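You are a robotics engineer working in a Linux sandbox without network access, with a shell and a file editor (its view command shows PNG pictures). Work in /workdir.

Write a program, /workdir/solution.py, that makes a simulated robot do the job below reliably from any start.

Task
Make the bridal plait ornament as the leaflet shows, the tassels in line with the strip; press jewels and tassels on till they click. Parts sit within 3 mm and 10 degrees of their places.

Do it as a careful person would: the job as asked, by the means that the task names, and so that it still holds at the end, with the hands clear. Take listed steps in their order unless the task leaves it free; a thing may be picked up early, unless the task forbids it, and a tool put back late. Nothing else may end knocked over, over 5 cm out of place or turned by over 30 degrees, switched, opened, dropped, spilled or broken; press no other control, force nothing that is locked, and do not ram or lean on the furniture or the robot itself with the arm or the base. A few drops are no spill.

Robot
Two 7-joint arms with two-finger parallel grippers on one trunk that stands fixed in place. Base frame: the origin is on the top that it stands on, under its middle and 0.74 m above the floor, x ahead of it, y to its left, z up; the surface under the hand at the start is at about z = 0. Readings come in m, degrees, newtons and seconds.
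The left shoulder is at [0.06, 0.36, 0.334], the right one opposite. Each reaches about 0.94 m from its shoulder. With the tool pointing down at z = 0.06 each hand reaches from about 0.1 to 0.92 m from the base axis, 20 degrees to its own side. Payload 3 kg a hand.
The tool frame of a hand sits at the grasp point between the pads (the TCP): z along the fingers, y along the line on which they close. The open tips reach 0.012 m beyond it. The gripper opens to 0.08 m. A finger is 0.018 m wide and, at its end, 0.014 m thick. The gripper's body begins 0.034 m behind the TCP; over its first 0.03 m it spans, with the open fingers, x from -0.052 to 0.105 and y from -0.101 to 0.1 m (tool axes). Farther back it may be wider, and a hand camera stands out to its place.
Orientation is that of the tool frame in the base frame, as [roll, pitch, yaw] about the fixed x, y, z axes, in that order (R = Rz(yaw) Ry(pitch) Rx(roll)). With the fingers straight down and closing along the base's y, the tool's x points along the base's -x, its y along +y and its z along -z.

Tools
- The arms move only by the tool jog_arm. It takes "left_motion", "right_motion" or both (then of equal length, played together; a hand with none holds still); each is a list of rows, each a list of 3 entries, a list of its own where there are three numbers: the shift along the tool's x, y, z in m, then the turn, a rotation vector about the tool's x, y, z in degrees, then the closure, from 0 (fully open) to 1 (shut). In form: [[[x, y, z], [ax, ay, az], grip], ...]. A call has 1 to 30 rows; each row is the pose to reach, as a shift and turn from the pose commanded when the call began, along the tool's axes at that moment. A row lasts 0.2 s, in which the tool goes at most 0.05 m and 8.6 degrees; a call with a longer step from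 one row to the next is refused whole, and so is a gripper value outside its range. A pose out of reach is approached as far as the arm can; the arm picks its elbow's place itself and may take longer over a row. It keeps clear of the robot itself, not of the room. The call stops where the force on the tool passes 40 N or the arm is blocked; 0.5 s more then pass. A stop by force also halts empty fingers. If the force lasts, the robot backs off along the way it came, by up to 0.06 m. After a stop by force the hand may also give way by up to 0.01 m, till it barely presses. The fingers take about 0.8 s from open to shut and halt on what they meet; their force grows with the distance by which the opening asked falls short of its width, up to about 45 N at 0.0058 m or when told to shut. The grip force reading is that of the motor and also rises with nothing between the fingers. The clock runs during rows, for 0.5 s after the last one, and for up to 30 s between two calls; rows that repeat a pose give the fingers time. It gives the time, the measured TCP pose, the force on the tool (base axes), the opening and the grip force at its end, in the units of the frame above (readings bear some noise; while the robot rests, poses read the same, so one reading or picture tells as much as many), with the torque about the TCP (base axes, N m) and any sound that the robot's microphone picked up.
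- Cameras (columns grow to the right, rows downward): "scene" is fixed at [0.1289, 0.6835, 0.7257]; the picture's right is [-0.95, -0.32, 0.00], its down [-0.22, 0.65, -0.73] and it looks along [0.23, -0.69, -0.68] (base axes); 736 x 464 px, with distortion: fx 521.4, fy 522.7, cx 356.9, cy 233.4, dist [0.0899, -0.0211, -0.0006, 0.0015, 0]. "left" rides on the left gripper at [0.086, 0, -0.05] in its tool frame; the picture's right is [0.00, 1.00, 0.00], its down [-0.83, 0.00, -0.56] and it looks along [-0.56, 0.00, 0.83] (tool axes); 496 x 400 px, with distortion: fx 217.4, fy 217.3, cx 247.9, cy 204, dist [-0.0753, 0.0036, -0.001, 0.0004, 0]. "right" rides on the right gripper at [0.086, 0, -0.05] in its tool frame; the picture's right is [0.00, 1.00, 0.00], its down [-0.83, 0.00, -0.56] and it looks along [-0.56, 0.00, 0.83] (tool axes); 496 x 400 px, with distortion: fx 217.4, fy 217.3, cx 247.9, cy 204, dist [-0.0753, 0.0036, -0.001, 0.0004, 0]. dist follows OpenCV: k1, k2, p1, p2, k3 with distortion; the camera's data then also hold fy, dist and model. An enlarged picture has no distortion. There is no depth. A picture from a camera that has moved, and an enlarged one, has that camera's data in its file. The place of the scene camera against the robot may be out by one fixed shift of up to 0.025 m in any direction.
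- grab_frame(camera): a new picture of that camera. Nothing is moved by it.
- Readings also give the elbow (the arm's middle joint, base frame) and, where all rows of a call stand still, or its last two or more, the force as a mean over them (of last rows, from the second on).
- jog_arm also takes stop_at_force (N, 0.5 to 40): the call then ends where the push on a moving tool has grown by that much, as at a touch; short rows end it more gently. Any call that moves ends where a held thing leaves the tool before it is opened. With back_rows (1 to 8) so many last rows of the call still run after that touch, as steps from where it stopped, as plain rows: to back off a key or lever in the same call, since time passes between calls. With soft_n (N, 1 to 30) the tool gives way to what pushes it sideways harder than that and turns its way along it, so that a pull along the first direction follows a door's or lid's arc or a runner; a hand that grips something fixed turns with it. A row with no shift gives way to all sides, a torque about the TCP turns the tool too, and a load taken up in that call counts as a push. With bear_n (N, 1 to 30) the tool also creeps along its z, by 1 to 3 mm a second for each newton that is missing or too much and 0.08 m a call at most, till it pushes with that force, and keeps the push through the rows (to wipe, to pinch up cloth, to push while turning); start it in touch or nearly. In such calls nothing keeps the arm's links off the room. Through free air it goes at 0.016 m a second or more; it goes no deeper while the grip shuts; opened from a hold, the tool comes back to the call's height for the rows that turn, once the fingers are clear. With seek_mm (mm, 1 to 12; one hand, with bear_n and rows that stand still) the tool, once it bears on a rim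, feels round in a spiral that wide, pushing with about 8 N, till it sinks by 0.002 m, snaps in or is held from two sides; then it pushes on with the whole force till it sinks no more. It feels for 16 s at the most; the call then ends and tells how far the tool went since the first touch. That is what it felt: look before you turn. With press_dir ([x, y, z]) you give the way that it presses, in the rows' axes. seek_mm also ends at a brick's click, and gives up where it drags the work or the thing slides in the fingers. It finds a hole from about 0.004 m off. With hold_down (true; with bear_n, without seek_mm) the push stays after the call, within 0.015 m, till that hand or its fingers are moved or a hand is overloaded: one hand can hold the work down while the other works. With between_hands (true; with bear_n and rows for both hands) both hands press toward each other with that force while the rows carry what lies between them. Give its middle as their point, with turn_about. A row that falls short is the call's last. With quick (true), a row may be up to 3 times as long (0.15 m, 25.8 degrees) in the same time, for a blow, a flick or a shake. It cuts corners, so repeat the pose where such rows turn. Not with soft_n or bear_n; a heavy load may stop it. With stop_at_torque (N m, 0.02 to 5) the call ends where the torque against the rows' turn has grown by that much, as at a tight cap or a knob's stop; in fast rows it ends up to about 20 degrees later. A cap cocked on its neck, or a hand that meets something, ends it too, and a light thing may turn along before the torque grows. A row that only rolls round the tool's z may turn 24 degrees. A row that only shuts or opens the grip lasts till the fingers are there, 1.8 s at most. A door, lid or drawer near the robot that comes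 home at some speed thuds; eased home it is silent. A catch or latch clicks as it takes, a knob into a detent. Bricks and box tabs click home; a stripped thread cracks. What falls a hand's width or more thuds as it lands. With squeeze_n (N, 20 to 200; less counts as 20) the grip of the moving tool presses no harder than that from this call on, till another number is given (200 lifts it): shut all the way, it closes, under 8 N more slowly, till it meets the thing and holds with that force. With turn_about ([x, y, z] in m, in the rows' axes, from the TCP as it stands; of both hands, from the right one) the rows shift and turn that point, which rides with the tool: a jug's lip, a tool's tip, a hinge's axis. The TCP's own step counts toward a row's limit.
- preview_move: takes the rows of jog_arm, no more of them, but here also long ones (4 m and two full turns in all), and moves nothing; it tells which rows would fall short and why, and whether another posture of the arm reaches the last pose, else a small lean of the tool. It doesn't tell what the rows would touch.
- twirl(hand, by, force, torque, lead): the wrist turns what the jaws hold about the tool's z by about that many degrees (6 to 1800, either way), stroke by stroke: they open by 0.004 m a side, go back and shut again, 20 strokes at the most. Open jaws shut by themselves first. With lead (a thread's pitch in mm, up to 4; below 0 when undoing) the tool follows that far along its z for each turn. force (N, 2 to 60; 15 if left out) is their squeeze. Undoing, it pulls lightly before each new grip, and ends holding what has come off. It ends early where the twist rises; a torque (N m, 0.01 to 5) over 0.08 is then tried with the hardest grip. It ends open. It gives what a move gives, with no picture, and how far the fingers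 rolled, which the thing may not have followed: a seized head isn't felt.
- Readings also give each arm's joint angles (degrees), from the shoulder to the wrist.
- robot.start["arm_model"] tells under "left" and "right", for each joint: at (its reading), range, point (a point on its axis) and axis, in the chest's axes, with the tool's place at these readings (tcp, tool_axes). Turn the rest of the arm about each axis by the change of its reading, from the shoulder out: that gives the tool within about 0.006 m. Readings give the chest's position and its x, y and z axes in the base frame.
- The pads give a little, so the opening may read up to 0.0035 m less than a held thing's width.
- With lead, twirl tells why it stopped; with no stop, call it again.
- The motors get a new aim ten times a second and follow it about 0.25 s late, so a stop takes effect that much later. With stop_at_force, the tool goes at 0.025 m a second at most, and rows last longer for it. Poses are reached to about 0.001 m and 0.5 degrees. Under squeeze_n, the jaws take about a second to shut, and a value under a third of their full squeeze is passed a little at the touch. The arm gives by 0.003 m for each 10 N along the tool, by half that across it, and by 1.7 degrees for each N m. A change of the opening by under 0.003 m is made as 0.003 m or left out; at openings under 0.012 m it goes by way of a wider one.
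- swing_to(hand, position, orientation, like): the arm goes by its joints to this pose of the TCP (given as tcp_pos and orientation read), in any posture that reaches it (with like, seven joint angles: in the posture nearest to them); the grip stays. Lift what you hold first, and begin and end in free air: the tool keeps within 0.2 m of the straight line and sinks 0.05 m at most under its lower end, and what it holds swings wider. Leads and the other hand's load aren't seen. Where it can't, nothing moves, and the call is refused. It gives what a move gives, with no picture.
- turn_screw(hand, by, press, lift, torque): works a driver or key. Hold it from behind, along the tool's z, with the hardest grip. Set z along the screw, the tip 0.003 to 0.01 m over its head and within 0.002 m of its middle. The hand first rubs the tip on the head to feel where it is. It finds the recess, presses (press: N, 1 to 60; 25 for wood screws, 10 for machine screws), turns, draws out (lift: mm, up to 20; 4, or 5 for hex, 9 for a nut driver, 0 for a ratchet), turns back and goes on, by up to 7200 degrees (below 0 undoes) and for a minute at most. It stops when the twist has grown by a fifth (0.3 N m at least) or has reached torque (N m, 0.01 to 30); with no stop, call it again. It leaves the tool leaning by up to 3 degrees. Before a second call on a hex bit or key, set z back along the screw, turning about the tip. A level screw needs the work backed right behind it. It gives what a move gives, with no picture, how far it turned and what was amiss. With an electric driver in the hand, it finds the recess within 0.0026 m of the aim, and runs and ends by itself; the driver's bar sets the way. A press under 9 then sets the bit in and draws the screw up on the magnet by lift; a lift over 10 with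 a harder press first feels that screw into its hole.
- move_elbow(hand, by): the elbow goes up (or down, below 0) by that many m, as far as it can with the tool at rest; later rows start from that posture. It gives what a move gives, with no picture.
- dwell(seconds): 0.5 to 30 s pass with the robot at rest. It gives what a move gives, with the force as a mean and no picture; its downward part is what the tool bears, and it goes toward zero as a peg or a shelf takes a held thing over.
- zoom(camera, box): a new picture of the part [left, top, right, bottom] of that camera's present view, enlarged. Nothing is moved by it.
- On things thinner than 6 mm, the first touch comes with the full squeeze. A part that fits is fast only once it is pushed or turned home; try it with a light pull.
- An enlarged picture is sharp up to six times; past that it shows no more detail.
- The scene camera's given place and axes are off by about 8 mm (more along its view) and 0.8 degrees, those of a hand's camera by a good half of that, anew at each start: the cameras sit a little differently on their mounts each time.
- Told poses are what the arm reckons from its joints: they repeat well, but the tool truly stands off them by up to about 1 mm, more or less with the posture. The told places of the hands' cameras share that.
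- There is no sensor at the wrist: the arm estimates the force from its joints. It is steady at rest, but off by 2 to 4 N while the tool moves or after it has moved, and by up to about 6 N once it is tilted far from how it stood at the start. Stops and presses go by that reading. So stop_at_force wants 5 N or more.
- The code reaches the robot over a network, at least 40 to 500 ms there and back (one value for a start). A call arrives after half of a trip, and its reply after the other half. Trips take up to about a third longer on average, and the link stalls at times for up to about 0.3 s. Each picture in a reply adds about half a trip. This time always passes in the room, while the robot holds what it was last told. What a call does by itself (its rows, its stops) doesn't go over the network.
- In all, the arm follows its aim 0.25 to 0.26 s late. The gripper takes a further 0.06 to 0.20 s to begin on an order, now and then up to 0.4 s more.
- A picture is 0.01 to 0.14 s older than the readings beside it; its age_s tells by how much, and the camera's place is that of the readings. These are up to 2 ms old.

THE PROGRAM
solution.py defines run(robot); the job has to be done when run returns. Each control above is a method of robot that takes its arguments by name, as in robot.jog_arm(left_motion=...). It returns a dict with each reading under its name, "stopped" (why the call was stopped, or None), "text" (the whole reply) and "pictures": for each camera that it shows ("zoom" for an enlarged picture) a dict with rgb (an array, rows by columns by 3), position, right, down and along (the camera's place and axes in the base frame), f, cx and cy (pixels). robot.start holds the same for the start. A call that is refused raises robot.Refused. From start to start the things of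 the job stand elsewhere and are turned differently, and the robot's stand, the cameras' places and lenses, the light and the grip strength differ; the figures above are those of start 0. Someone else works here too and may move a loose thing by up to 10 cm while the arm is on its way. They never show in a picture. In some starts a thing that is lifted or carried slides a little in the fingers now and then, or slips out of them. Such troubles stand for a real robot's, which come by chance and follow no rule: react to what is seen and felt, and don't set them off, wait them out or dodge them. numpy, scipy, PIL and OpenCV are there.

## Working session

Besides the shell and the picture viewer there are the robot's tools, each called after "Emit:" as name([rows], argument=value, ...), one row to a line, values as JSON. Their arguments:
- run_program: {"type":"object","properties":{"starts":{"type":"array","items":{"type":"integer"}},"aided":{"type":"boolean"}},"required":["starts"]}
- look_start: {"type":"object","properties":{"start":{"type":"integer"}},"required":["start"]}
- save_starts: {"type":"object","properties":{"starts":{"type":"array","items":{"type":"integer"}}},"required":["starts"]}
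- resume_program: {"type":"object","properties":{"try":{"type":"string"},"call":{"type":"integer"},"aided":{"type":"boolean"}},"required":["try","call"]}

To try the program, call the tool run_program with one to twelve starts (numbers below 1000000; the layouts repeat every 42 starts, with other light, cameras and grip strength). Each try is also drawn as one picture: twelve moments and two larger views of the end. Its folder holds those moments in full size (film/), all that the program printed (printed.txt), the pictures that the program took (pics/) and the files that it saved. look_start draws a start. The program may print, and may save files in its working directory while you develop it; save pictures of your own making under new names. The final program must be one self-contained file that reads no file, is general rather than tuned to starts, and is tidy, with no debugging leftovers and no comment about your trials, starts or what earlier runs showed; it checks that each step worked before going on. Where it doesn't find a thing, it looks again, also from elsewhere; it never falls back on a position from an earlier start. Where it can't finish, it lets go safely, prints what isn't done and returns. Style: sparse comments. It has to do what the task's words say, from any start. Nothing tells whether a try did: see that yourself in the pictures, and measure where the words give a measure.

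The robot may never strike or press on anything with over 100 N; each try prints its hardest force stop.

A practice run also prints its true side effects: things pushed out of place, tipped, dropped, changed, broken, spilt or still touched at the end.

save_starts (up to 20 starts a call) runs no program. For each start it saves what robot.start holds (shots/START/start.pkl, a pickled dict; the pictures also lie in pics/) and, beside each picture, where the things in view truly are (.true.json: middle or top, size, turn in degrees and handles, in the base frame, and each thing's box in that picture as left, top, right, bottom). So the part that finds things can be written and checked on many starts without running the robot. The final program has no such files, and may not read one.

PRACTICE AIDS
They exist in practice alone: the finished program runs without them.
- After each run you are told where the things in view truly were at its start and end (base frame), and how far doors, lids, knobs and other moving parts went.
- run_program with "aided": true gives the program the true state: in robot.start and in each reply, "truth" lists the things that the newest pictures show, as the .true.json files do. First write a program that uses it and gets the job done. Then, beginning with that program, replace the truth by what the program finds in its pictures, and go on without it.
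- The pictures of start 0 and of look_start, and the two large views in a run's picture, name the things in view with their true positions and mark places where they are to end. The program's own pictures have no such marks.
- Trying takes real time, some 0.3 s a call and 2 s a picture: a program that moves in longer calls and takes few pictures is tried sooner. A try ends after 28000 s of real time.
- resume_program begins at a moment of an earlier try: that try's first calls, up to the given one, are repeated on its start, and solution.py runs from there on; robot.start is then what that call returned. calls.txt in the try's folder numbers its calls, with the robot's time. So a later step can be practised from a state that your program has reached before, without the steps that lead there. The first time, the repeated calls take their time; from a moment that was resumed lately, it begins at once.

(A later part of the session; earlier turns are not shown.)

```bash
cd /workdir && cat src/a_geom.py src/bb_overview.py; cat dev/loc.py dev/locall.py mk.sh
```

```text
import contextlib
import copy
import functools
import heapq
import itertools
from types import SimpleNamespace
from typing import NamedTuple

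import cv2
import numpy as np
from scipy.optimize import least_squares
from scipy.spatial.distance import cdist
from scipy.spatial.transform import Rotation

MM = 0.001
UP = np.array([0.0, 0.0, 1.0])


# ---------------------------------------------------------------- geometry

def first(entry):
    return entry[0]


def unit(v):
    return v / (np.linalg.norm(v, axis=-1, keepdims=True) + 1e-12)


def wrap(angle):
    return (angle + 180) % 360 - 180


def bearing(v):
    return np.degrees(np.arctan2(v[1], v[0]))


def level(angle):
    return np.array([np.cos(np.radians(angle)), np.sin(np.radians(angle)), 0.0])


def apart(a, b):
    return np.hypot(a[0] - b[0], a[1] - b[1])


def at_height(p, z):
    return np.array([p[0], p[1], z])


def turn(vector):
    return Rotation.from_rotvec(vector, degrees=True).as_matrix()


def tool_axes(heading, tilt=0.0):
    """Fingers down with the camera toward `heading`; a positive tilt raises the camera."""
    c, s = np.cos(np.radians(tilt)), np.sin(np.radians(tilt))
    x, z = level(heading) * c + UP * s, level(heading) * s - UP * c
    return np.column_stack([x, level(heading - 90), z])


def heading_of(axes):
    return bearing(axes[:, 1]) + 90


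def lean(axes):
    return np.degrees(np.arccos(np.clip(axes[2, 2], -1, 1)))


def relative(pose, frame):
    return (pose[0] - frame[0]) @ frame[1], frame[1].T @ pose[1]


def carried(pose, frame):
    return frame[0] + frame[1] @ pose[0], frame[1] @ pose[1]


class View:
    """An enlarged hand picture with the camera's mounting error taken out."""

    def __init__(self, picture, mount, cast=(0, 0)):
        self.rgb, self.cast = picture["rgb"], cast
        self.f, self.centre = picture["f"], np.array([picture["cx"], picture["cy"]])
        self.told_axes = np.column_stack([picture[k] for k in ("right", "down", "along")])
        self.told_place = np.array(picture["position"])
        self.remount(mount)

    def remount(self, mount):
        self.place = self.told_place + self.told_axes @ mount[:3]
        self.axes = self.told_axes @ turn(mount[3:])

    def project(self, points):
        q = (points - self.place) @ self.axes
        return self.centre + self.f * q[..., :2] / np.maximum(q[..., 2:], 1e-3)

    def scale(self, point):
        return self.f / ((point - self.place) @ self.axes[:, 2])

    def pixel_area(self, point):
        """The mm2 that a pixel covers at the point, square to the line of sight."""
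        return unit(point - self.place) @ self.axes[:, 2] / (self.scale(point) * MM) ** 2

    def hit(self, pixel, z):
        ray = self.axes @ np.append((pixel - self.centre) / self.f, 1)
        return self.place + ray * (z - self.place[2]) / ray[2]


# ---------------------------------------------------------------- the table seen from above

GRID_CORNER, GRID = np.array([-0.1, -0.8]), (800, 1500)


def cells(points):
    """Row and column on the table's millimetre grid."""
    index = np.clip(np.rint((points[..., :2] - GRID_CORNER) / MM).astype(np.int32), 0, np.int32(GRID) - 1)
    return index[..., 0], index[..., 1]


def spot(cell, z=0.0):
    return at_height(GRID_CORNER + np.array(cell) * MM, z)


def fill(grid, points, value):
    return cv2.fillConvexPoly(grid, cv2.convexHull(np.column_stack(cells(points)[::-1])), float(value))


def ring_mean(image, inner, outer):
    r = np.hypot(*np.mgrid[-int(outer):int(outer) + 1, -int(outer):int(outer) + 1])
    kernel = np.float32((r >= inner) & (r <= outer))
    return cv2.filter2D(image, -1, kernel / kernel.sum())


def peaks(score, floor, spacing):
    while (top := cv2.minMaxLoc(score))[1] > floor:
        yield top[1], top[3][::-1]
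        cv2.circle(score, top[3], spacing, 0, -1)


def blobs(mask, least):
    """Connected areas of at least so many cells, the largest first."""
    _, labels, stats, _ = cv2.connectedComponentsWithStats(np.uint8(mask))
    return [labels == i + 1 for i in np.argsort(-stats[1:, 4]) if stats[i + 1, 4] >= least]


class Part:
    def __init__(self, kind, colour, middle, axes, score):
        self.kind, self.colour, self.score = kind, colour, score
        self.place, self.axes, self.visits = middle - axes @ kind.shape.middle, axes, []
        self.start_afresh()

    def start_afresh(self):
        """Forget which arms and which tool axes have failed with the part where it lay."""
        self.trouble, self.balks = {"left": 0, "right": 0}, []

    @property
    def pose(self):
        return self.place, self.axes

    @property
    def middle(self):
        return self.place + self.axes @ self.kind.shape.middle

    @property
    def pieces(self):
        return [piece @ self.axes.T + self.place for piece in self.kind.shape.pieces]


class Overview:
    """Pictures from one place, laid out on the table's grid as colour maps."""

    def __init__(self, views):
        self.eye = views[0].place
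        names = "pale white black blue red pink orange green stem gold metal pearl body".split()
        maps = {name: np.zeros(GRID, np.float32) for name in names}
        for view in views:
            corners = np.float32([[0, 0], [1, 0], [1, 1], [0, 1]]) * np.float32(view.rgb.shape[1::-1])
            ground = np.array([view.hit(corner, BOARD_Z) for corner in corners])
            warp = cv2.getPerspectiveTransform(corners, np.float32((ground[:, :2] - GRID_CORNER)[:, ::-1] / MM))
            seen = vars(colours(view, ground.mean(0)))
            for name in names:
                cv2.warpPerspective(np.float32(seen[name]), warp, GRID[::-1], maps[name],
                                    borderMode=cv2.BORDER_TRANSPARENT)
        self.seen = SimpleNamespace(**maps)

    def at(self, cell, z):
        """The point at height z that shows in this cell."""
        return self.eye + (spot(cell, BOARD_Z) - self.eye) * (self.eye[2] - z) / (self.eye[2] - BOARD_Z)

    def lying_at(self, cell):
        """The middle of a small part that shows in this cell, on the board or on the table."""
        around = self.seen.blue[cells(spot(cell) + lathe([(0, 20)]))]
        return self.at(cell, 0.009 + BOARD_Z * (around.mean() > 0.45))

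    def shown(self, points):
        return self.eye + (points - self.eye) * (self.eye[2] - BOARD_Z) / (self.eye[2] - points[..., 2:])

    def strips(self):
        """Middle and heading of the long green area on the board; its broad end is the tail."""
        for blob in blobs(morph(self.seen.green, cv2.MORPH_CLOSE, 5) > 0.5, 8000):
            points = np.argwhere(blob)
            mean = points.mean(0)
            axis = np.linalg.eigh(np.cov(points.T))[1][:, 1]
            low, high = np.percentile((points - mean) @ axis, [0.1, 99.9])
            if abs(high - low - STRIP_LENGTH) < 30:
                yield at_height(self.at(mean + axis * (low + high) / 2, STRIP_Z), 0), bearing(axis * (low + high))

    def wreaths(self):
        seen = self.seen
        hub = morph(ring_mean(seen.white, 3, 6), cv2.MORPH_DILATE, 9)
        for _, kind, colour, _ in PATTERN:
            r, buds = kind.shape.radius / MM, getattr(seen, colour)
            score = np.minimum(ring_mean(buds, r - 7, r - 1) - ring_mean(buds, r + 2, r + 5), 2 * hub)
            stems = ring_mean(seen.stem, r - 14, r - 10) - ring_mean(seen.stem, r - 8, r - 3)
            ceiling = 0.4 + 5 * stems + 0.3 * ring_mean(seen.blue, r + 2, r + 5)
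            for top, cell in peaks(np.minimum(score + stems / 2, ceiling), 0.55, 40):
                yield Part(kind, colour, self.at(cell, PEG_Z + 6 * MM), np.eye(3), top)

    def tassels(self):
        seen = self.seen
        brush = ring_mean(seen.black, 0, 10) - ring_mean(seen.black, 21, 25)
        on_board = morph(seen.blue, cv2.MORPH_BLACKHAT, 25) * (1 - seen.black)
        metal = ring_mean(np.maximum(seen.metal, on_board) * (1 - seen.green), 0, 5)
        for top, cell in peaks(brush, 0.5, 18):
            def gilding(yaw):
                return metal[cells(spot(cell) - np.outer([0.02, 0.026, 0.045, 0.051], level(yaw)))].mean()
            yaw = max(range(0, 360, 4), key=gilding)
            if (score := min(top, gilding(yaw) + 0.2)) > 0.5:
                yield Part(TASSEL, None, self.lying_at(cell - 21 * level(yaw)[:2]), turn(yaw * UP), score)

    def jewels(self, others):
        seen, free = self.seen, np.ones(GRID, np.float32)
        for part in others:
            for piece in part.pieces:
                fill(free, self.shown(piece), 0)
        solid = seen.body * (1 - seen.green) * (1 - seen.red) * morph(free, cv2.MORPH_ERODE, 5)
        gems = {colour: ring_mean(getattr(seen, colour) * (1 - seen.stem), 0, 5) for colour in ("red", "green")}
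        crown = np.minimum(np.maximum(*gems.values()), 1.5 * ring_mean(seen.pearl, 6, 10))
        lump = ring_mean(solid, 0, 10) - ring_mean(solid, 14, 18) + 0.3 * crown
        lump = np.minimum(lump, 1.2 * ring_mean(seen.gold * solid, 0, 9) + 2 * crown)
        for top, cell in peaks(np.maximum(lump, crown), 0.5, 17):
            window = np.s_[cell[0] - 4:cell[0] + 5, cell[1] - 4:cell[1] + 5]
            colour = max(gems, key=lambda c: gems[c][window].sum()) if crown[window].max(initial=0) > 0.45 else None
            yield Part(JEWEL, colour, self.lying_at(cell), np.eye(3), top)

    def parts(self, fitted):
        found = distinct([*self.wreaths(), *self.tassels()], fitted)
        return found + distinct(self.jewels(found + fitted), fitted)


def distinct(parts, known=()):
    """The parts, less the known ones and weaker sightings of the same thing."""
    kept = list(known)
    for part in sorted(parts, key=lambda part: -part.score):
        if all(other.kind.name != part.kind.name or apart(other.middle, part.middle) > 0.016 for other in kept):
            kept.append(part)
    return kept[len(known):]

exec(open('/workdir/dev/tr.py').read())
def kind_of(e): return min((k for k in (JEWEL,TASSEL,SMALL,MEDIUM,LARGE) if k.name==e['part'][0]),key=lambda k:abs(k.shape.radius-e['part'][1]))
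def job_for(e):
    J=Job.__new__(Job); J.room=Room([]); J.room.origin,J.room.heading=e['strip']; J.room.tall=J.room.cloth=np.zeros(GRID,np.float32); J.room.refresh(); return J
def pairs(run):
    T=trace(run)
    return [(a,b) for a,b in zip(T,T[1:]) if a['tag']==b['tag']=='inspect' and b['n']==a['n']+2]
def relocate(es):
    e=es[0]; k=kind_of(e); J=job_for(e); P=Part(k,None,e['part'][2]+e['part'][3]@k.shape.middle,e['part'][3],1); G=[]
    for x in es: J.arm=SimpleNamespace(look=lambda *a:view(x)); G.append(J.glance(P))
    try: J.locate(P,G,k.rests); lost=''
    except Lost: lost='LOST'
    return P,G,lost
if sys.argv[0].endswith('loc.py'):
    ims=[]
    for run in sys.argv[1].split(','):
      for es in pairs(run):
        e=es[0]
        if e['part'][0]!=sys.argv[2] or (sys.argv[3:] and str(e['n']) not in sys.argv[3:]): continue
        t0=time.time(); P,G,lost=relocate(es)
        t=min((t for t in e['truth'] if P.kind.name in t['name']),key=lambda t:np.linalg.norm(t['centre']-P.middle),default=dict(centre=np.zeros(3),tilt=0))
        print(run,e['n'],lost,((t['centre']-P.middle)*1000).round(1),f"lean {lean(P.axes):.0f}/{t['tilt']}",[round(float(P.kind.shape.likeness(g[2],P.place,P.axes)),2) for g in G],f"{time.time()-t0:.1f}s")
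        for g in G:
            im=overlay(g[0],P.kind.shape,P.place,P.axes); k=300/max(im.shape); ims.append(cv2.resize(im,None,fx=k,fy=k,interpolation=cv2.INTER_AREA))
            if len(sys.argv)>3: ims.append(cv2.resize(np.uint8(np.clip(g[2].evidence[...,[BODY,TINT,HOLE]]*100+128,0,255)),ims[-1].shape[1::-1]))
    sheet(ims[:24],4 if len(sys.argv)>3 else 6)
import sys; B=sys.argv[1:]; sys.argv=['x']
exec(open('/workdir/dev/loc.py').read())
done=set(); S={}; part=int(B[0])
for f in sorted((f for b in B[1:] for f in glob.glob(f'/workdir/runs/{b}*/trace.pkl')),reverse=True):
    run=f.split('/')[3]; s=run.split('start')[1]
    if s in done: continue
    done.add(s)
    if len(done)%2!=part: continue
    seen={}
    for es in pairs(run):
        e=es[0]; k=kind_of(e); mid=e['part'][2]+e['part'][3]@k.shape.middle
        t=min((t for t in e['truth'] if k.name in t['name']),key=lambda t:np.linalg.norm(t['centre']-mid),default=None)
        real=t and apart(t['centre'],mid)<.02; key=tuple(np.round(t['centre'] if real else mid,2))
        if B[-1] in ("tassel","jewel") and k.name!=B[-1]: continue
        seen[key]=seen.get(key,0)+1
        if seen[key]>2: continue
        P,G,lost=relocate(es); lk=min(float(k.shape.likeness(g[2],P.place,P.axes)) for g in G)
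        if not real:
            if not lost: print(run,e['n'],k.name,'FALSE',(P.middle*1000).round(),f"{lk:.2f}",t and ((t['centre']-P.middle)*1000).round(),flush=True)
            continue
        err=(t['centre']-P.middle)*1000
        if lost or abs(err).max()>1.7 or abs(lean(P.axes)-t['tilt'])>9: print(run,e['n'],k.name,lost,err.round(1),f"lean {lean(P.axes):.0f}/{t['tilt']} {lk:.2f}",flush=True)
        else: S.setdefault(k.name,[]).append(lk)
for k,v in S.items(): print(k,len(v),np.percentile(v,[0,2,10,50]))
#!/bin/bash
cd /workdir; cat src/a_geom.py src/b_vision.py src/bb_overview.py src/c_arm.py src/d_room.py src/e_job.py > solution.py
[ "$1" = t ] && cat dev/trace.py >> solution.py
python -m py_compile solution.py && wc -l solution.py
```

```bash
cd /workdir && cat src/c_arm.py
```

```text
# ---------------------------------------------------------------- arms

CAMERA_PLACE = np.array([0.086, 0.0, -0.05])
CAMERA_AXES = np.array([[0, -0.827, -0.562], [1, 0, 0], [0, -0.562, 0.827]])
TRAVEL_Z = 0.072
FULL_OPENING = 0.08


class Setback(Exception):
    """A step did not work; the job looks again and retries."""


class Slipped(Setback):
    """The robot felt a part leave the fingers."""


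class Mishap(Setback):
    """The room is not as it was mapped: the hand met something hard, or a stud is gone."""


class Obstructed(Setback):
    """Something that is not on the map may be in the way."""


class Lost(Setback):
    """A part is not where it was last seen."""


class Hemmed(Setback):
    """The fingers cannot get at a part."""


def in_view(pose, points):
    """Whether the hand camera sees the points well between its picture's top edge and the hand."""
    _, down, along = (((points - pose[0]) @ pose[1] - CAMERA_PLACE) @ CAMERA_AXES).T
    return np.minimum(0.68 * along + 0.73 * down, 0.57 * along - 0.82 * down).min() > 0.016


class Chain:
    """Kinematics of one arm, from the robot's own model."""

    def __init__(self, start, name):
        model = {key: np.array(value) for key, value in start["arm_model"][name].items()}
        self.zero, self.tool = model["at"], model["tool_axes"].T
        self.hinges = unit(model["axis"])
        self.points = np.vstack([model["point"], model["tcp"]]) + start["chest position"]

    def forward(self, joints):
        turns = turn(self.hinges * (joints - self.zero)[:, None])
        points, hinges, frame = [self.points[0]], [], np.eye(3)
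        for i, link in enumerate(np.diff(self.points, axis=0)):
            hinges.append(frame @ self.hinges[i])
            frame = frame @ turns[i]
            points.append(points[-1] + frame @ link)
        return np.array(points), np.array(hinges), frame @ self.tool

    def solve(self, place, axes, guess):
        """Joint angles for the pose, with the upper arm's twist kept as guessed."""
        joints, free = np.array(guess, float), [0, 1, 3, 4, 5, 6]
        for _ in range(40):
            points, hinges, frame = self.forward(joints)
            error = np.append(place - points[-1], 0.3 * Rotation.from_matrix(axes @ frame.T).as_rotvec())
            jacobian = np.hstack([np.cross(hinges, points[-1] - points[:-1]), 0.3 * hinges])[free]
            step = np.degrees(np.linalg.solve(jacobian @ jacobian.T + 1e-4 * np.eye(6), jacobian @ error))
            joints[free] += step * min(1, 20 / (np.abs(step).max() + 1e-9))
        return joints


class Arm:
    def __init__(self, robot, name):
        self.robot, self.name = robot, name
        self.chain = Chain(robot.start, name)
        self.side = 1 if name == "left" else -1
        self.shoulder = self.chain.points[0]
        self.lens = robot.start["pictures"][name]
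        self.mount, self.cast = np.zeros(6), (0, 0)
        self.opening = FULL_OPENING
        self.parked = self.clicked = False
        self.read(robot.start)
        self.aim = self.pose

    def read(self, reply):
        self.stopped = reply.get("stopped") or ""
        self.clicked |= any(sound in str(reply.get("heard")) for sound in ("snap", "click"))
        self.place = np.array(reply[self.name + "_tcp_pos"])
        self.axes = Rotation.from_euler("xyz", reply[self.name + "_orientation"], degrees=True).as_matrix()
        self.joints = np.array(reply[self.name + "_joint angles"])
        self.width = reply[self.name + "_width"]

    @property
    def pose(self):
        return self.place, self.axes

    def polar(self, place, axes):
        """Radius, azimuth and height about the shoulder, then wrist roll and tilt."""
        azimuth = bearing(place - self.shoulder)
        roll = wrap(self.side * (bearing(axes[:, 1]) - 90 - azimuth) + 45) - 45
        tilt = np.degrees(np.arctan2(axes[2, 0], -axes[2, 2]))
        return np.array([apart(place, self.shoulder), azimuth, place[2], roll, tilt])

    def route(self, poses, step=0.04, swing=7.0):
        """Poses from here through `poses`, on arcs about the shoulder and within the wrist's roll."""
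        out, last = [], self.polar(*self.aim)
        for pose in poses:
            goal = self.polar(*pose)
            d = goal - last
            length = np.linalg.norm([d[0], np.radians(d[1]) * max(goal[0], last[0]), d[2]])
            angle = np.hypot(d[1] + self.side * d[3], d[4])
            for share in np.linspace(0, 1, int(max(length / step, angle / swing)) + 2)[1:]:
                radius, azimuth, z, roll, tilt = last + share * d
                out.append((at_height(self.shoulder + radius * level(azimuth), z),
                            tool_axes(180 + azimuth + self.side * roll, tilt)))
            last = goal
        return out

    def rows(self, poses):
        """The poses as rows for the robot, with a turn that runs on smoothly past half a revolution."""
        rows, last = [], np.zeros(3)
        for shift, axes in (relative(pose, self.aim) for pose in poses[:30]):
            vector = Rotation.from_matrix(axes).as_rotvec(degrees=True)
            last = min(vector, vector - 360 * unit(vector), key=lambda v: np.linalg.norm(v - last))
            rows.append([shift.tolist(), last.tolist(), 1 - min(self.opening / FULL_OPENING, 1)])
        return {self.name + "_motion": rows}

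    def jog(self, poses, **options):
        self.parked = False
        self.read(self.robot.jog_arm(**self.rows(poses), **options))
        self.aim = poses[-1]
        if "as much as was asked" in self.stopped:
            place, axes = min(poses, key=lambda pose: abs(pose[0][2] - self.place[2]))
            self.aim = at_height(place, self.place[2]), axes
        else:
            self.check_stop()

    def check_stop(self):
        if self.stopped:
            self.aim = self.pose
            raise (Slipped if "left the tool" in self.stopped else Mishap)(self.stopped)

    def move(self, *poses, step=0.04):
        path = self.route(poses, step)
        for row in range(0, len(path), 30):
            self.jog(path[row:row + 30])
            if np.linalg.norm(self.place - self.aim[0]) > 3 * MM:
                self.aim = self.pose
                raise Setback(f"the {self.name} arm fell short")

    def feel(self, goal, force=9, step=0.003):
        """Go straight to the goal, or until the tool meets that force."""
        place, axes = self.aim
        line = np.linspace(place, goal, min(int(np.linalg.norm(goal - place) / step) + 2, 31))[1:]
        self.jog([(point, axes) for point in line], stop_at_force=force)

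    def lower(self, z, force=9, step=0.003):
        self.feel(at_height(self.aim[0], z), force, step)

    def ease(self):
        """Take the load off a tool that is pressing down."""
        if self.place[2] > self.aim[0][2] + MM:
            self.jog([(at_height(self.aim[0], self.place[2]), self.aim[1])])

    def grip(self, opening, rows=1):
        """Drive the jaws to the opening. A soft part that gives way may be reported as having left them."""
        self.opening = opening
        with contextlib.suppress(Slipped):
            self.jog([self.aim] * rows)

    def lift(self, z=TRAVEL_Z):
        place, axes = self.aim
        if place[2] < z - MM:
            heights = [h for h in place[2] + np.array([2, 5, 9, 15, 24]) * MM if h < z]
            self.move(*[(at_height(place, height), axes) for height in [*heights, z]], step=0.015)

    def reaches(self, poses):
        try:
            return "fall short" not in self.robot.preview_move(**self.rows(self.route(poses, 0.2, 50)))["text"]
        except self.robot.Refused:
            return False

    def fold(self, place, axes):
        """How far out the forearm stays. At about 0.3 m it meets the arm's own base."""
        wrist = at_height(place - 0.21 * axes[:, 2] - self.shoulder, 0)
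        return np.linalg.norm(wrist) + 0.13 * max(-axes[:, 2] @ unit(wrist), 0)

    def strain(self, place, axes):
        """How awkward a pose is for this arm: 0 is easy, infinite is out of range."""
        radius, azimuth, _, roll, _ = self.polar(place - 0.21 * axes[:, 2], axes)
        fold, room = self.fold(place, axes), np.linalg.norm(place - 0.28 * axes[:, 2] - self.shoulder * [1, -1, 1])
        trunk = np.hypot(*(self.shoulder + np.clip(-self.shoulder @ level(azimuth), 0, radius) * level(azimuth))[:2])
        if not (fold > 0.345 and radius < 0.785 and -195 < roll < 105 and room > 0.15 and trunk > 0.105):
            return np.inf
        excess = [(0.42 - fold) / 0.05, (radius - 0.72) / 0.05, (abs(roll + 45) - 115) / 30, (0.2 - room) / 0.04,
                  (0.15 - trunk) / 0.025]
        return sum(max(value, 0) ** 2 for value in excess)

    def twist(self, pose, other):
        """The cost of rolling the wrist from one pose to the other."""
        return abs(self.polar(*pose)[3] - self.polar(*other)[3]) / 150

    def raise_elbow(self):
        if abs(self.joints[2]) > 25:
            with contextlib.suppress(self.robot.Refused):
                self.read(self.robot.move_elbow(hand=self.name, by=0.2))

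    def swing(self, place, axes):
        """Go by the joints to a pose in free air, ending with the elbow up."""
        _, azimuth, _, roll, _ = self.polar(place, axes)
        joints = self.chain.solve(place, axes, [-self.side * azimuth, 20, 0, 125, 0, 45, roll])
        orientation = Rotation.from_matrix(axes).as_euler("xyz", degrees=True)
        try:
            self.read(self.robot.swing_to(hand=self.name, position=place.tolist(),
                                          orientation=orientation.tolist(), like=joints.tolist()))
        except self.robot.Refused:
            return self.move((place, axes))
        self.parked, self.aim = False, (place, axes)
        self.check_stop()

    def home(self, z):
        return np.array([0.29, -0.1 * self.side, z]), tool_axes(180 - 70 * self.side)

    def park(self):
        if not self.parked:
            self.opening = FULL_OPENING
            if self.place[2] < 0.33:
                self.move((at_height(self.aim[0], 0.34), self.aim[1]))
            self.swing(at_height(self.shoulder + [0.47, 0, 0], 0.5), tool_axes(180))
            self.parked = True

    def camera(self):
        axes = self.axes @ CAMERA_AXES
        told = dict(position=self.place + self.axes @ CAMERA_PLACE,
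                    right=axes[:, 0], down=axes[:, 1], along=axes[:, 2])
        return View({**self.lens, **told}, self.mount)

    def zoom(self, box):
        picture = self.robot.zoom(camera=self.name, box=[int(v) for v in box])["pictures"]["zoom"]
        return View(picture, self.mount, self.cast)

    def look(self, point, radius):
        """An enlarged picture of what lies within `radius` of the point."""
        camera = self.camera()
        ring = point + radius * np.array([level(a) for a in range(0, 360, 45)]) @ camera.axes.T
        ideal = (camera.project(ring) - camera.centre) / camera.f
        r2 = np.minimum((ideal ** 2).sum(1, keepdims=True), 3)
        pixels = camera.centre + camera.f * ideal * (1 + self.lens["dist"][0] * r2 + self.lens["dist"][1] * r2 ** 2)
        size = np.array(self.lens["rgb"].shape[1::-1])
        low = np.clip(pixels.min(0), 0, size - 30)
        return self.zoom([*low, *np.clip(pixels.max(0), low + 30, size)])
```

```bash
cd /workdir && cat src/d_room.py; cp -r src bak/src5; python dev/loc.py 043_start107 wreath | head -12
```

```text
# ---------------------------------------------------------------- what the hand must keep clear of

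def lattice(x, y, z, step):
    sides = [np.linspace(a, b, int(np.ceil(abs(b - a) / step)) + 1) for a, b in (x, y, z)]
    return np.array(list(itertools.product(*sides))) * MM


HAND_BODY = np.vstack([
    *[lattice((x, x), (-102, 102), (-34, -34), 6) for x in (-20, 0, 20)],
    lattice((-24, 24), (-102, 102), (-100, -55), 24), lattice((-52, -28), (-25, 25), (-44.5, -44.5), 7),
    lattice((-52, -52), (-25, 25), (-90, -52), 8), lattice((74, 98), (-22, 22), (-52, -52), 12),
    lattice((74, 106), (-22, 22), (-80, -62), 22), lattice((-65, 30), (-65, 65), (-140, -110), 35),
    lathe([(z, 48) for z in (-150, -200, -250, -290)], 12)])
FINGER = np.vstack([lattice((-9, 9), (0, thick), (z, z), 4.6)
                    for z, thick in ((12.4, 14), (8, 15), (3, 15), (-5, 16), (-15, 22), (-25, 27))])


def fingers(opening):
    return [(FINGER + [0, opening / 2, 0]) * [1, side, 1] for side in (1, -1)]


def hand_points(opening):
    return np.vstack([HAND_BODY, *fingers(opening)])


OPEN_HAND = hand_points(FULL_OPENING)
# The points of the hand that the robot keeps away from an arm's base.
GUARDED = np.flatnonzero([abs(x) < 0.026 or abs(y) < 0.015 or z < -0.1 for x, y, z in OPEN_HAND])


def overlap(point, place, axes):
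    """How far (mm) the pads reach down past the point, or within 2 mm of it."""
    (x, _, z), (down_x, _, down_z) = (point - place) @ axes / MM, -axes[2]
    to_tip, to_edge, slope = 12.4 - z, 9 - np.sign(down_x) * x, abs(down_x) + 1e-6
    return min((to_tip + 2 * slope) / down_z, (to_edge + 2 * down_z) / slope, to_tip * down_z + to_edge * slope)


class Seat:
    """A place on the strip, and the part that has been fitted there."""

    def __init__(self, kind, colour, stud, z, pin_z, name, below=None):
        self.kind, self.colour, self.stud, self.z, self.pin_z = kind, colour, stud, z, pin_z
        self.name, self.below, self.part = name, below, None

    def takes(self, part):
        return part.kind is self.kind and part.colour == self.colour


class Room:
    """Heights over the table's grid, from the overviews, the strip's pose and the parts."""

    def __init__(self, arms):
        self.arms, self.bases = arms, np.array([arm.shoulder for arm in arms])
        wreaths = [Seat(kind, colour, (along, 0), STRIP_Z, SHOULDER_Z, f"{colour} wreath on stud {i}")
                   for i, (along, kind, colour, _) in enumerate(PATTERN, 1)]
        jewels = [Seat(JEWEL, colour, (along, 0), 0.0308, SHOULDER_Z, f"{colour} jewel on stud {i}", wreaths[i - 1])
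                  for i, (along, _, _, colour) in enumerate(PATTERN, 1)]
        tassels = [Seat(TASSEL, None, stud, 0.0205, COLLAR_Z, f"tassel {i}") for i, stud in enumerate(TASSEL_STUDS, 1)]
        self.seats, self.loose, self.phantoms = wreaths + jewels + tassels, [], []
        self.origin = self.heading = None

    @property
    def fitted(self):
        return [seat.part for seat in self.seats if seat.part]

    def credible(self, part):
        disproved = any(other.kind is part.kind and apart(other.middle, part.middle) < 0.015 for other in self.phantoms)
        cell = cells(part.middle)
        return not self.tall[cell] and not self.cloth[cell] and (part.score > 0.8 or not disproved)

    def admits(self, shape, place, axes):
        """Whether a loose part can have this pose: not sunk into the table, nor where a fitted part is."""
        points, middle = shape.points @ axes.T + place, place + axes @ shape.middle
        return (points[:, 2].min() > self.ground[cells(points)].min() - 6 * MM
                and all(np.linalg.norm(middle - part.middle) > 9 * MM for part in self.fitted))

    def base(self, point):
        return self.bases[int(point[1] < 0)]

    def berth(self, point):
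        """The nearest place where the hand can turn freely beside an arm's base."""
        base = self.base(point)
        return point + max(0.215 - apart(point, base), 0) * level(bearing(point - base))

    def on_strip(self, along, across, z=0.0):
        return self.origin + (along * level(self.heading) + across * level(self.heading + 90)) * MM + z * UP

    def outline(self, *profile):
        return np.array([self.on_strip(along, side * half) for along, half in profile for side in (1, -1)])

    def in_the_way(self, seat):
        """The loose parts that lie where the seat's part is to go."""
        wanted = seat.kind.shape.points @ turn(self.heading * UP).T + self.on_strip(*seat.stud)
        return [part for part in self.loose if cdist(np.vstack(part.pieces)[:, :2], wanted[:, :2]).min() < 3 * MM]

    def map_surroundings(self, overviews):
        """What lies far from the board is out of bounds, as are the leaflet, the cloth and the robot's own feet."""
        self.tall = fill(np.ones(GRID, np.float32), self.outline((-525, 370), (640, 370)), 0)
        table = fill(1 - self.tall, self.outline((-275, 135), (400, 135)), 0)
        left = np.arange(GRID[1]) > cells(np.mean([overview.eye for overview in overviews], 0))[1]
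        pale, red, green = (np.where(left, *[getattr(overview.seen, name) for overview in overviews]) * table
                            for name in ("pale", "red", "green"))
        pale[:cells(self.origin)[0] + 125] = 0
        for leaflet in blobs(morph(morph(pale, cv2.MORPH_CLOSE, 9), cv2.MORPH_OPEN, 25) > 0.6, 6000):
            behind = np.cumsum(np.maximum.accumulate(leaflet), 0)
            self.tall = np.maximum(self.tall, np.float32(np.minimum(behind * MM / 0.36, 0.27)))
        self.tall, self.cloth = morph(self.tall, cv2.MORPH_DILATE, 9), np.zeros(GRID, np.float32)
        for cloth in blobs(morph(np.maximum(red, green), cv2.MORPH_CLOSE, 7) > 0.5, 3000):
            inside = cv2.distanceTransform(np.uint8(cloth), cv2.DIST_L2, 3)
            self.cloth += cloth * np.minimum(0.038 + 0.6 * MM * inside, 0.068)
        for centre, radius in [(base, 80) for base in self.bases] + [(np.array([-0.03, 0, 0]), 92)]:
            fill(self.tall, centre + lathe([(0, radius)], 32), 0.45)

    def brush_cloth(self, point):
        """Let the fingers come a little closer to the cloth's soft edge near the point."""
        near = fill(np.zeros(GRID, np.float32), point + lathe([(0, 110)]), 1) > 0
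        self.cloth[near] = 0.8 * morph(self.cloth, cv2.MORPH_ERODE, 7)[near]

    def refresh(self, without=None):
        self.ground = fill(np.zeros(GRID, np.float32), self.outline((-268, 130), (392, 130)), BOARD_Z)
        for profile in ([(-195, 9), (-180, 27), (-156, 33), (142, 19)], [(142, 19), (149, 36), (164, 36), (197, 8)],
                        [(-210, 15), (-195, 15)], [(-135, 44), (-123, 44)], [(88, 33), (100, 33)]):
            fill(self.ground, self.outline(*profile), STRIP_Z)
        pegs = [self.on_strip(along, -95) for along in range(-93, 333, 85)]
        for peg in pegs:
            fill(self.ground, peg + lathe([(0, 8)]), PEG_Z)
        pieces = [peg + lathe([(27, 3)]) for peg in pegs]
        pieces += [self.on_strip(*seat.stud, seat.pin_z) + PIN.points for seat in self.seats]
        pieces += [piece for part in self.loose + self.fitted if part is not without for piece in part.pieces]
        relief = self.ground.copy()
        for piece in sorted(pieces, key=lambda piece: piece[:, 2].max()):
            fill(relief, piece, piece[:, 2].max())
        self.relief = np.maximum.reduce([morph(relief, cv2.MORPH_DILATE, 3), self.tall, self.cloth])

    def rise(self, points, place, axes):
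        """How far the hand, given as its points, has to go up from this pose to clear everything."""
        points = points @ axes.T + place
        x, y, z = (points[GUARDED] - at_height(self.base(place), 0)).T
        if np.any((np.hypot(x, y) < 0.105) & (z > 0.033)):
            return np.inf
        return (self.relief[cells(points)] - points[:, 2]).max() + 1.3 * MM

    def free_spots(self, radius):
        """Level places on the board or the table with nothing within the radius."""
        size = 2 * radius / MM
        high, low = morph(self.relief, cv2.MORPH_DILATE, size), morph(self.relief, cv2.MORPH_ERODE, size)
        return [spot(cell, low[cell]) for cell in itertools.product(range(250, 560, 10), range(400, 1200, 25))
                if high[cell] == low[cell] < STRIP_Z - MM]


# ---------------------------------------------------------------- choosing grasps

TILTS = (0, 15, -15, 30, -25, -33, 42, 52, 58)
RELAY_COST = 5


class Plan(NamedTuple):
    """Go in from `entry` and take a part at `pick`; at `drop`, fit it or set it down to take it anew."""
    cost: float
    arm: Arm
    handle: Handle
    pick: tuple
    entry: tuple
    held: tuple
    drop: tuple = None
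    fits: bool = False


def handle_headings(part, handle, step):
    """Headings of the tool at which the jaws close on the handle, each with how askew they would be."""
    across = part.axes[:, list(handle.across)]
    closing = np.linalg.svd(across[:2].T)[2][-1]
    for heading in bearing(closing) + 90 + np.arange(0, 360, step):
        skew = np.abs(level(heading - 90) @ across).max()
        if skew < (0.25 if part.kind.snaps else 0.45):
            yield heading + handle.askew, skew


def beside(point, axes):
    """The pose from which the hand camera looks steeply down on the point, past what the hand holds."""
    return at_height(point - (0.068 + 0.1 * max(axes[2, 0], 0)) * level(heading_of(axes)), TRAVEL_Z), axes


class Planner:
    """Finds ways to bring a part to its seat, or to a place and posture from which that is easier."""

    def __init__(self, room, part, seat):
        self.room, self.part, self.seat = room, part, seat
        self.stud = room.on_strip(*seat.stud, seat.z)
        room.refresh(without=part)

    def plans(self):
        """All plans, the cheapest first. Handles and half-made plans wait in the queue at the least they can cost."""
        queue, order, relays = [], itertools.count(), 0

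        def offer(cost, entry):
            heapq.heappush(queue, (cost, next(order), entry))

        for plain in self.part.kind.handles:
            for handle in (plain, *plain.makeshifts()):
                offer(handle.risk + RELAY_COST * (not handle.fits), handle)
        while queue:
            entry = heapq.heappop(queue)[2]
            if isinstance(entry, Handle):
                for plan in itertools.chain(*(self.picks(arm, entry) for arm in self.room.arms)):
                    if entry.fits and self.seat.takes(self.part):
                        offer(plan.cost, plan._replace(fits=True))
                    offer(plan.cost + RELAY_COST + self.righting(plan)[0][0], plan)
            elif entry.drop:
                yield entry
            else:
                relays += not entry.fits
                if plan := self.fitting(entry) if entry.fits else self.setting_down(entry):
                    offer(plan.cost - 0.1 * relays * (not plan.fits), plan)

    def picks(self, arm, handle):
        """The grasps that the arm can make on the handle without touching anything else."""
        room, part, hand = self.room, self.part, hand_points(handle.opening)
        cramped = apart(part.middle, room.base(part.middle)) < 0.17
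        step, tilts = (5, (*TILTS, -29.5, 46)) if cramped else (15, TILTS)
        shifts = (0, 3, -3, 6, -6, 8, -8, 10, -10) if cramped and not handle.fits else (0, 3, -3)
        centre = part.place + part.axes @ handle.centre * MM
        top = centre + abs(part.axes[2] @ handle.ridge) * MM * UP
        for (heading, skew), tilt in itertools.product(handle_headings(part, handle, step), tilts):
            axes = tool_axes(heading, tilt)
            cost = arm.strain(centre, axes) + abs(tilt) / 25 + 8 * skew + part.trouble[arm.name]
            cost += handle.risk + (1.5 if arm.parked else arm.twist((centre, axes), arm.aim))
            cost += 3 * sum(np.abs(axes - balk).max() < 0.35 for balk in part.balks)
            for shift in shifts if cost < np.inf else ():
                place = centre - axes @ [shift, handle.aside, handle.depth] * MM
                place[2] += np.clip(room.rise(hand, place, axes), 0, 1)
                bite = overlap(top, place, axes)
                if bite < 2 or not (entry := self.entry(hand, place, axes)):
                    continue
                held = handle.closed_on(*relative(part.pose, (place, axes)))
                swept = carried(held, (place, axes))
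                if (handle.aside or handle.askew) and self.sunk(*swept) > self.sunk(*part.pose) + 2 * MM:
                    continue
                snug = max(room.rise(hand, place + 3 * MM * level(a), axes) for a in range(45, 360, 90)) > MM
                yield Plan(cost + abs(shift) / 3 + max(5 - bite, 0) + snug, arm, handle, (place, axes), entry, held)
                if not snug:
                    break

    def sunk(self, place, axes):
        """How deep the part would be in its surroundings at this pose."""
        points = self.part.kind.shape.points @ axes.T + place
        return max((self.room.relief[cells(points)] - points[:, 2]).max(), 0)

    def entry(self, hand, place, axes):
        """Where the way in to a grasp begins: above it or, close to an arm's base, back along the fingers."""
        entry = place + 0.026 * UP
        for back in range(6, 60, 6):
            if entry[2] > place[2] + 0.017 and self.room.rise(OPEN_HAND, at_height(entry, TRAVEL_Z), axes) < np.inf:
                return entry, axes
            entry = place - back * MM * axes[:, 2]
            if self.room.rise(hand, entry, axes) > 0:
                break
        return None

    def fitting(self, plan):
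        """The plan completed by the tool's pose on the seat, if the part can be fitted from this grasp."""
        room, part, arm, (offset, held) = self.room, self.part, plan.arm, plan.held
        tilt = np.degrees(np.arctan2(held[0, 2], -held[2, 2]))
        if abs(tilt) > 31 or part.kind.snaps and (abs(tilt) > 16 or lean(part.axes) > 4):
            return None
        options, hand = [], hand_points(plan.handle.opening)
        in_line = heading_of(plan.pick[1]) - bearing(part.axes[:, 0])
        for heading in [in_line] if part.kind is TASSEL else range(0, 360, 15):
            axes = tool_axes(room.heading + heading, tilt)
            place = self.stud - axes @ offset
            fall = 0 if part.kind.snaps else max(room.rise(hand, place, axes), 0)
            cost = max(arm.strain(place, axes), arm.strain(*beside(place, axes))) + arm.twist((place, axes), plan.pick)
            cost += abs(tilt) / 15 + 2 * abs(level(heading)[1]) ** 3
            if fall < 7 * MM and cost < np.inf and room.rise(hand, *beside(place, axes)) < 0:
                options.append(plan._replace(cost=plan.cost + cost, drop=(place + fall * UP, axes)))
        return min(options, key=lambda option: option.cost, default=None)

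    def righting(self, plan):
        """The tool's tilts for setting the part down, each with the cost of the regrasps left, the best first."""
        kind, options = self.part.kind, []
        for tilt in TILTS:
            axes = tool_axes(0, tilt) @ plan.held[1]
            regrasps = np.interp(lean(axes), [0, kind.settles, kind.settles + 8, 100, 125, 180], [0, 3, 12, 15, 28, 32])
            topple = max(np.ptp(kind.shape.points @ axes[2]) / MM - 28, 0) / 2
            options.append((regrasps + topple + abs(tilt) / 40, tilt))
        return sorted(options)

    def spots(self):
        """Free places, each with the cost of going by way of it."""
        def reach(arm, point):
            return min(arm.strain(point, tool_axes(bearing(arm.shoulder - point))), 6)

        spots, kept = [], []
        for margin, cost in ((0.03, RELAY_COST), (0.012, RELAY_COST + 1.5)):
            for place in self.room.free_spots(self.part.kind.shape.radius + margin):
                onward = min(reach(arm, place) + reach(arm, self.stud) for arm in self.room.arms)
                repeats = sum(apart(place, visit) < 0.04 for visit in self.part.visits)
                spots.append((cost + onward + repeats + 3 * apart(place, self.part.middle), place))
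        for cost, place in sorted(spots, key=first):
            if all(apart(place, other) > 0.045 for _, other in kept):
                kept.append((cost, place))
        return kept

    def regrasping(self, plan, drop, pose):
        """How awkward it will be to take the part again, once it has this pose."""
        if lean(pose[1]) > 45:
            heading = bearing(pose[1][:, 2])
            heading += 180 * (abs(wrap(heading - heading_of(drop[1]))) > 90)
            tilted = [(drop[0], tool_axes(heading, tilt)) for tilt in (52, -33)]
            blocked = sum(self.room.rise(hand_points(plan.handle.opening), *grasp) > 4 * MM for grasp in tilted)
            return 4 * blocked + sum(min(plan.arm.strain(*grasp), 4) for grasp in tilted)
        if self.part.kind is not TASSEL:
            return 0
        return min(8, *(arm.strain(pose[0], tool_axes(bearing(pose[1][:, 0]) + flip)) + 1.5 * (arm is not plan.arm)
                        + arm.strain(self.stud, tool_axes(self.room.heading + flip))
                        + arm.strain(*beside(self.stud, tool_axes(self.room.heading + flip)))
                        for arm in self.room.arms for flip in (0, 180)))

    def setting_down(self, plan):
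        """The plan completed by a free place where the part ends as near to upright as this grasp allows."""
        shape, (offset, held) = self.part.kind.shape, plan.held
        hand, load = hand_points(plan.handle.opening), shape.points @ held.T + offset
        options, best = [], plan._replace(cost=np.inf)
        for (cost, tilt), (detour, place), heading in itertools.product(self.righting(plan)[:2], self.spots,
                                                                        range(0, 360, 30)):
            axes = tool_axes(heading, tilt)
            place = at_height(place - axes @ (offset + held @ shape.middle), place[2] - (load @ axes[2]).min() + MM / 2)
            options.append((plan.cost + cost + detour + plan.arm.strain(place, axes), (place, axes)))
        for cost, drop in sorted(options, key=first):
            if cost >= best.cost:
                break
            fall = max(self.room.rise(hand, *drop), 0)
            cost += fall / (3 * MM) + plan.arm.twist(drop, plan.pick)
            cost += self.regrasping(plan, drop, carried(plan.held, drop))
            if fall < 10 * MM and cost < best.cost:
                best = plan._replace(cost=cost, drop=(drop[0] + fall * UP, drop[1]))
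        return best if best.cost < np.inf else None
043_start107 93 LOST [-2.6 -1.2 -0. ] lean 0/0 [0.63, 0.51] 0.4s
043_start107 104 LOST [-0.1  0.1  0. ] lean 0/0 [0.7, 0.72] 0.5s
043_start107 115 LOST [-0.8  0.3  0. ] lean 0/0 [0.7, 0.7] 0.4s
043_start107 423  [ 0.5  0.8 -0. ] lean 0/0 [0.86, 0.83] 0.4s
043_start107 442  [ 0.1  0.1 -0. ] lean 0/0 [0.89, 0.81] 0.4s
043_start107 447  [ 0.1  0.8 -0. ] lean 0/0 [0.83, 0.77] 0.4s
043_start107 471  [ 0.2  0.9 -0. ] lean 0/0 [0.86, 0.82] 0.5s
043_start107 476  [ 0.   0.6 -0. ] lean 0/0 [0.87, 0.84] 0.5s
043_start107 493  [-0.1  0.6 -0. ] lean 0/0 [0.88, 0.85] 0.4s
043_start107 498  [-0.   0.7 -0. ] lean 0/0 [0.73, 0.71] 0.5s
043_start107 520  [-0.   0.6 -0. ] lean 0/0 [0.81, 0.76] 0.5s
043_start107 525  [-0.5  0.7 -0. ] lean 0/0 [0.77, 0.8] 0.5s
```

```bash
cd /workdir && python dev/loc.py 043_start107 wreath 93 104 115; cat dev/tr.py; cat /tmp/a0.txt /tmp/a1.txt
```

```text
043_start107 93 LOST [-2.6 -1.2 -0. ] lean 0/0 [0.63, 0.51] 0.4s
043_start107 104 LOST [-0.1  0.1  0. ] lean 0/0 [0.7, 0.72] 0.5s
043_start107 115 LOST [-0.8  0.3  0. ] lean 0/0 [0.7, 0.7] 0.4s
exec(open('/workdir/dev/lib.py').read())
def trace(run):
    f=open(sorted(glob.glob(f'/workdir/runs/{run}*/trace.pkl'),key=len)[0],'rb'); out=[]
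    while 1:
        try: out.append(pickle.load(f))
        except Exception: return casts(out)
def casts(T):
    if len(T)>=12:
        C={T[i]['arm']:colour_cast([view(e) for e in T[i:i+6]]) for i in (0,6)}
        for e in T: e['cast']=C[e['arm']]
    return T
def view(e):
    p=dict(e['pic']); p['rgb']=cv2.imdecode(p['rgb'],1); return View(p,e['mount'],e.get('cast',(0,0)))
if __name__=='__main__' and sys.argv[0].endswith('tr.py'):
    T=trace(sys.argv[1]); ims=[]
    for e in T:
        if str(e['n']) in sys.argv[3:] or e['tag'] in sys.argv[3:] or any('-' in a and int(a.split('-')[0])<=e['n']<=int(a.split('-')[1]) for a in sys.argv[3:]):
            im=gam(view(e).rgb); k=300/max(im.shape); im=cv2.resize(im,None,fx=k,fy=k,interpolation=cv2.INTER_AREA); cv2.putText(im,f"{e['n']} {e['tag']}",(3,14),0,.5,(255,255,0)); ims.append(im)
    sheet(ims[:30],int(sys.argv[2]))
043_start79 499 tassel  [0.8 0.4 0.4] lean 122/108 0.87
043_start48 505 tassel  [ 0.2 -0.  -0.2] lean 119/108 0.96
043_start48 528 tassel  [-0.6 -0.4  0.8] lean 125/108 0.87
043_start107 93 wreath LOST [-2.6 -1.2 -0. ] lean 0/0 0.51
043_start107 104 wreath LOST [-0.1  0.1  0. ] lean 0/0 0.70
043_start107 608 jewel  [-0.6  2.4 -0.2] lean 0/0 0.90
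040_start34 417 tassel  [-1.4  0.1  0.2] lean 99/72 0.88
040_start31 291 jewel  [-0.1  1.3 -2.1] lean 179/180 0.77
039_start24 361 tassel FALSE [162. 237.  11.] 0.94 [-1. -1. -1.]
038_start7 369 jewel  [ 1.8  0.4 -0.2] lean 0/0 1.05
wreath 154 [0.63 0.69 0.74 0.81]
jewel 91 [0.65 0.79 0.91 1.03]
tassel 73 [0.69 0.8  0.83 0.88]
043_start44 462 tassel  [-0.9 -1.2  0.6] lean 118/108 0.87
042_start41 247 jewel LOST [ 0.9  4.4 -2. ] lean 0/0 -1.28
042_start37 414 tassel LOST [-0.9  1.6  1. ] lean 0/1 -0.97
042_start37 477 tassel  [0.5 0.3 0. ] lean 117/108 0.89
042_start37 535 tassel  [ 0.   1.9 -0.6] lean 0/1 0.97
040_start29 312 jewel LOST [ 0.9  1.3 -2. ] lean 0/0 -1.27
040_start29 371 jewel  [-0.5  0.  -0. ] lean 103/90 0.51
039_start5 327 jewel  [ 2.6  1.  -0.2] lean 0/0 1.09
039_start26 283 jewel  [0.8 0.6 1.8] lean 177/180 1.06
039_start18 359 jewel  [ 0.1  0.6 -2.6] lean 180/180 1.07
038_start65 282 jewel  [ 0.7  1.8 -0.2] lean 0/0 0.95
038_start20 321 jewel LOST [ 3.9  5.5 -2. ] lean 75/90 -0.28
038_start20 392 jewel  [ 1.9 -0.4 -0.1] lean 173/180 1.02
wreath 168 [0.66 0.7  0.74 0.81]
jewel 103 [0.77 0.81 0.88 1.02]
tassel 74 [0.78 0.82 0.83 0.89]
```

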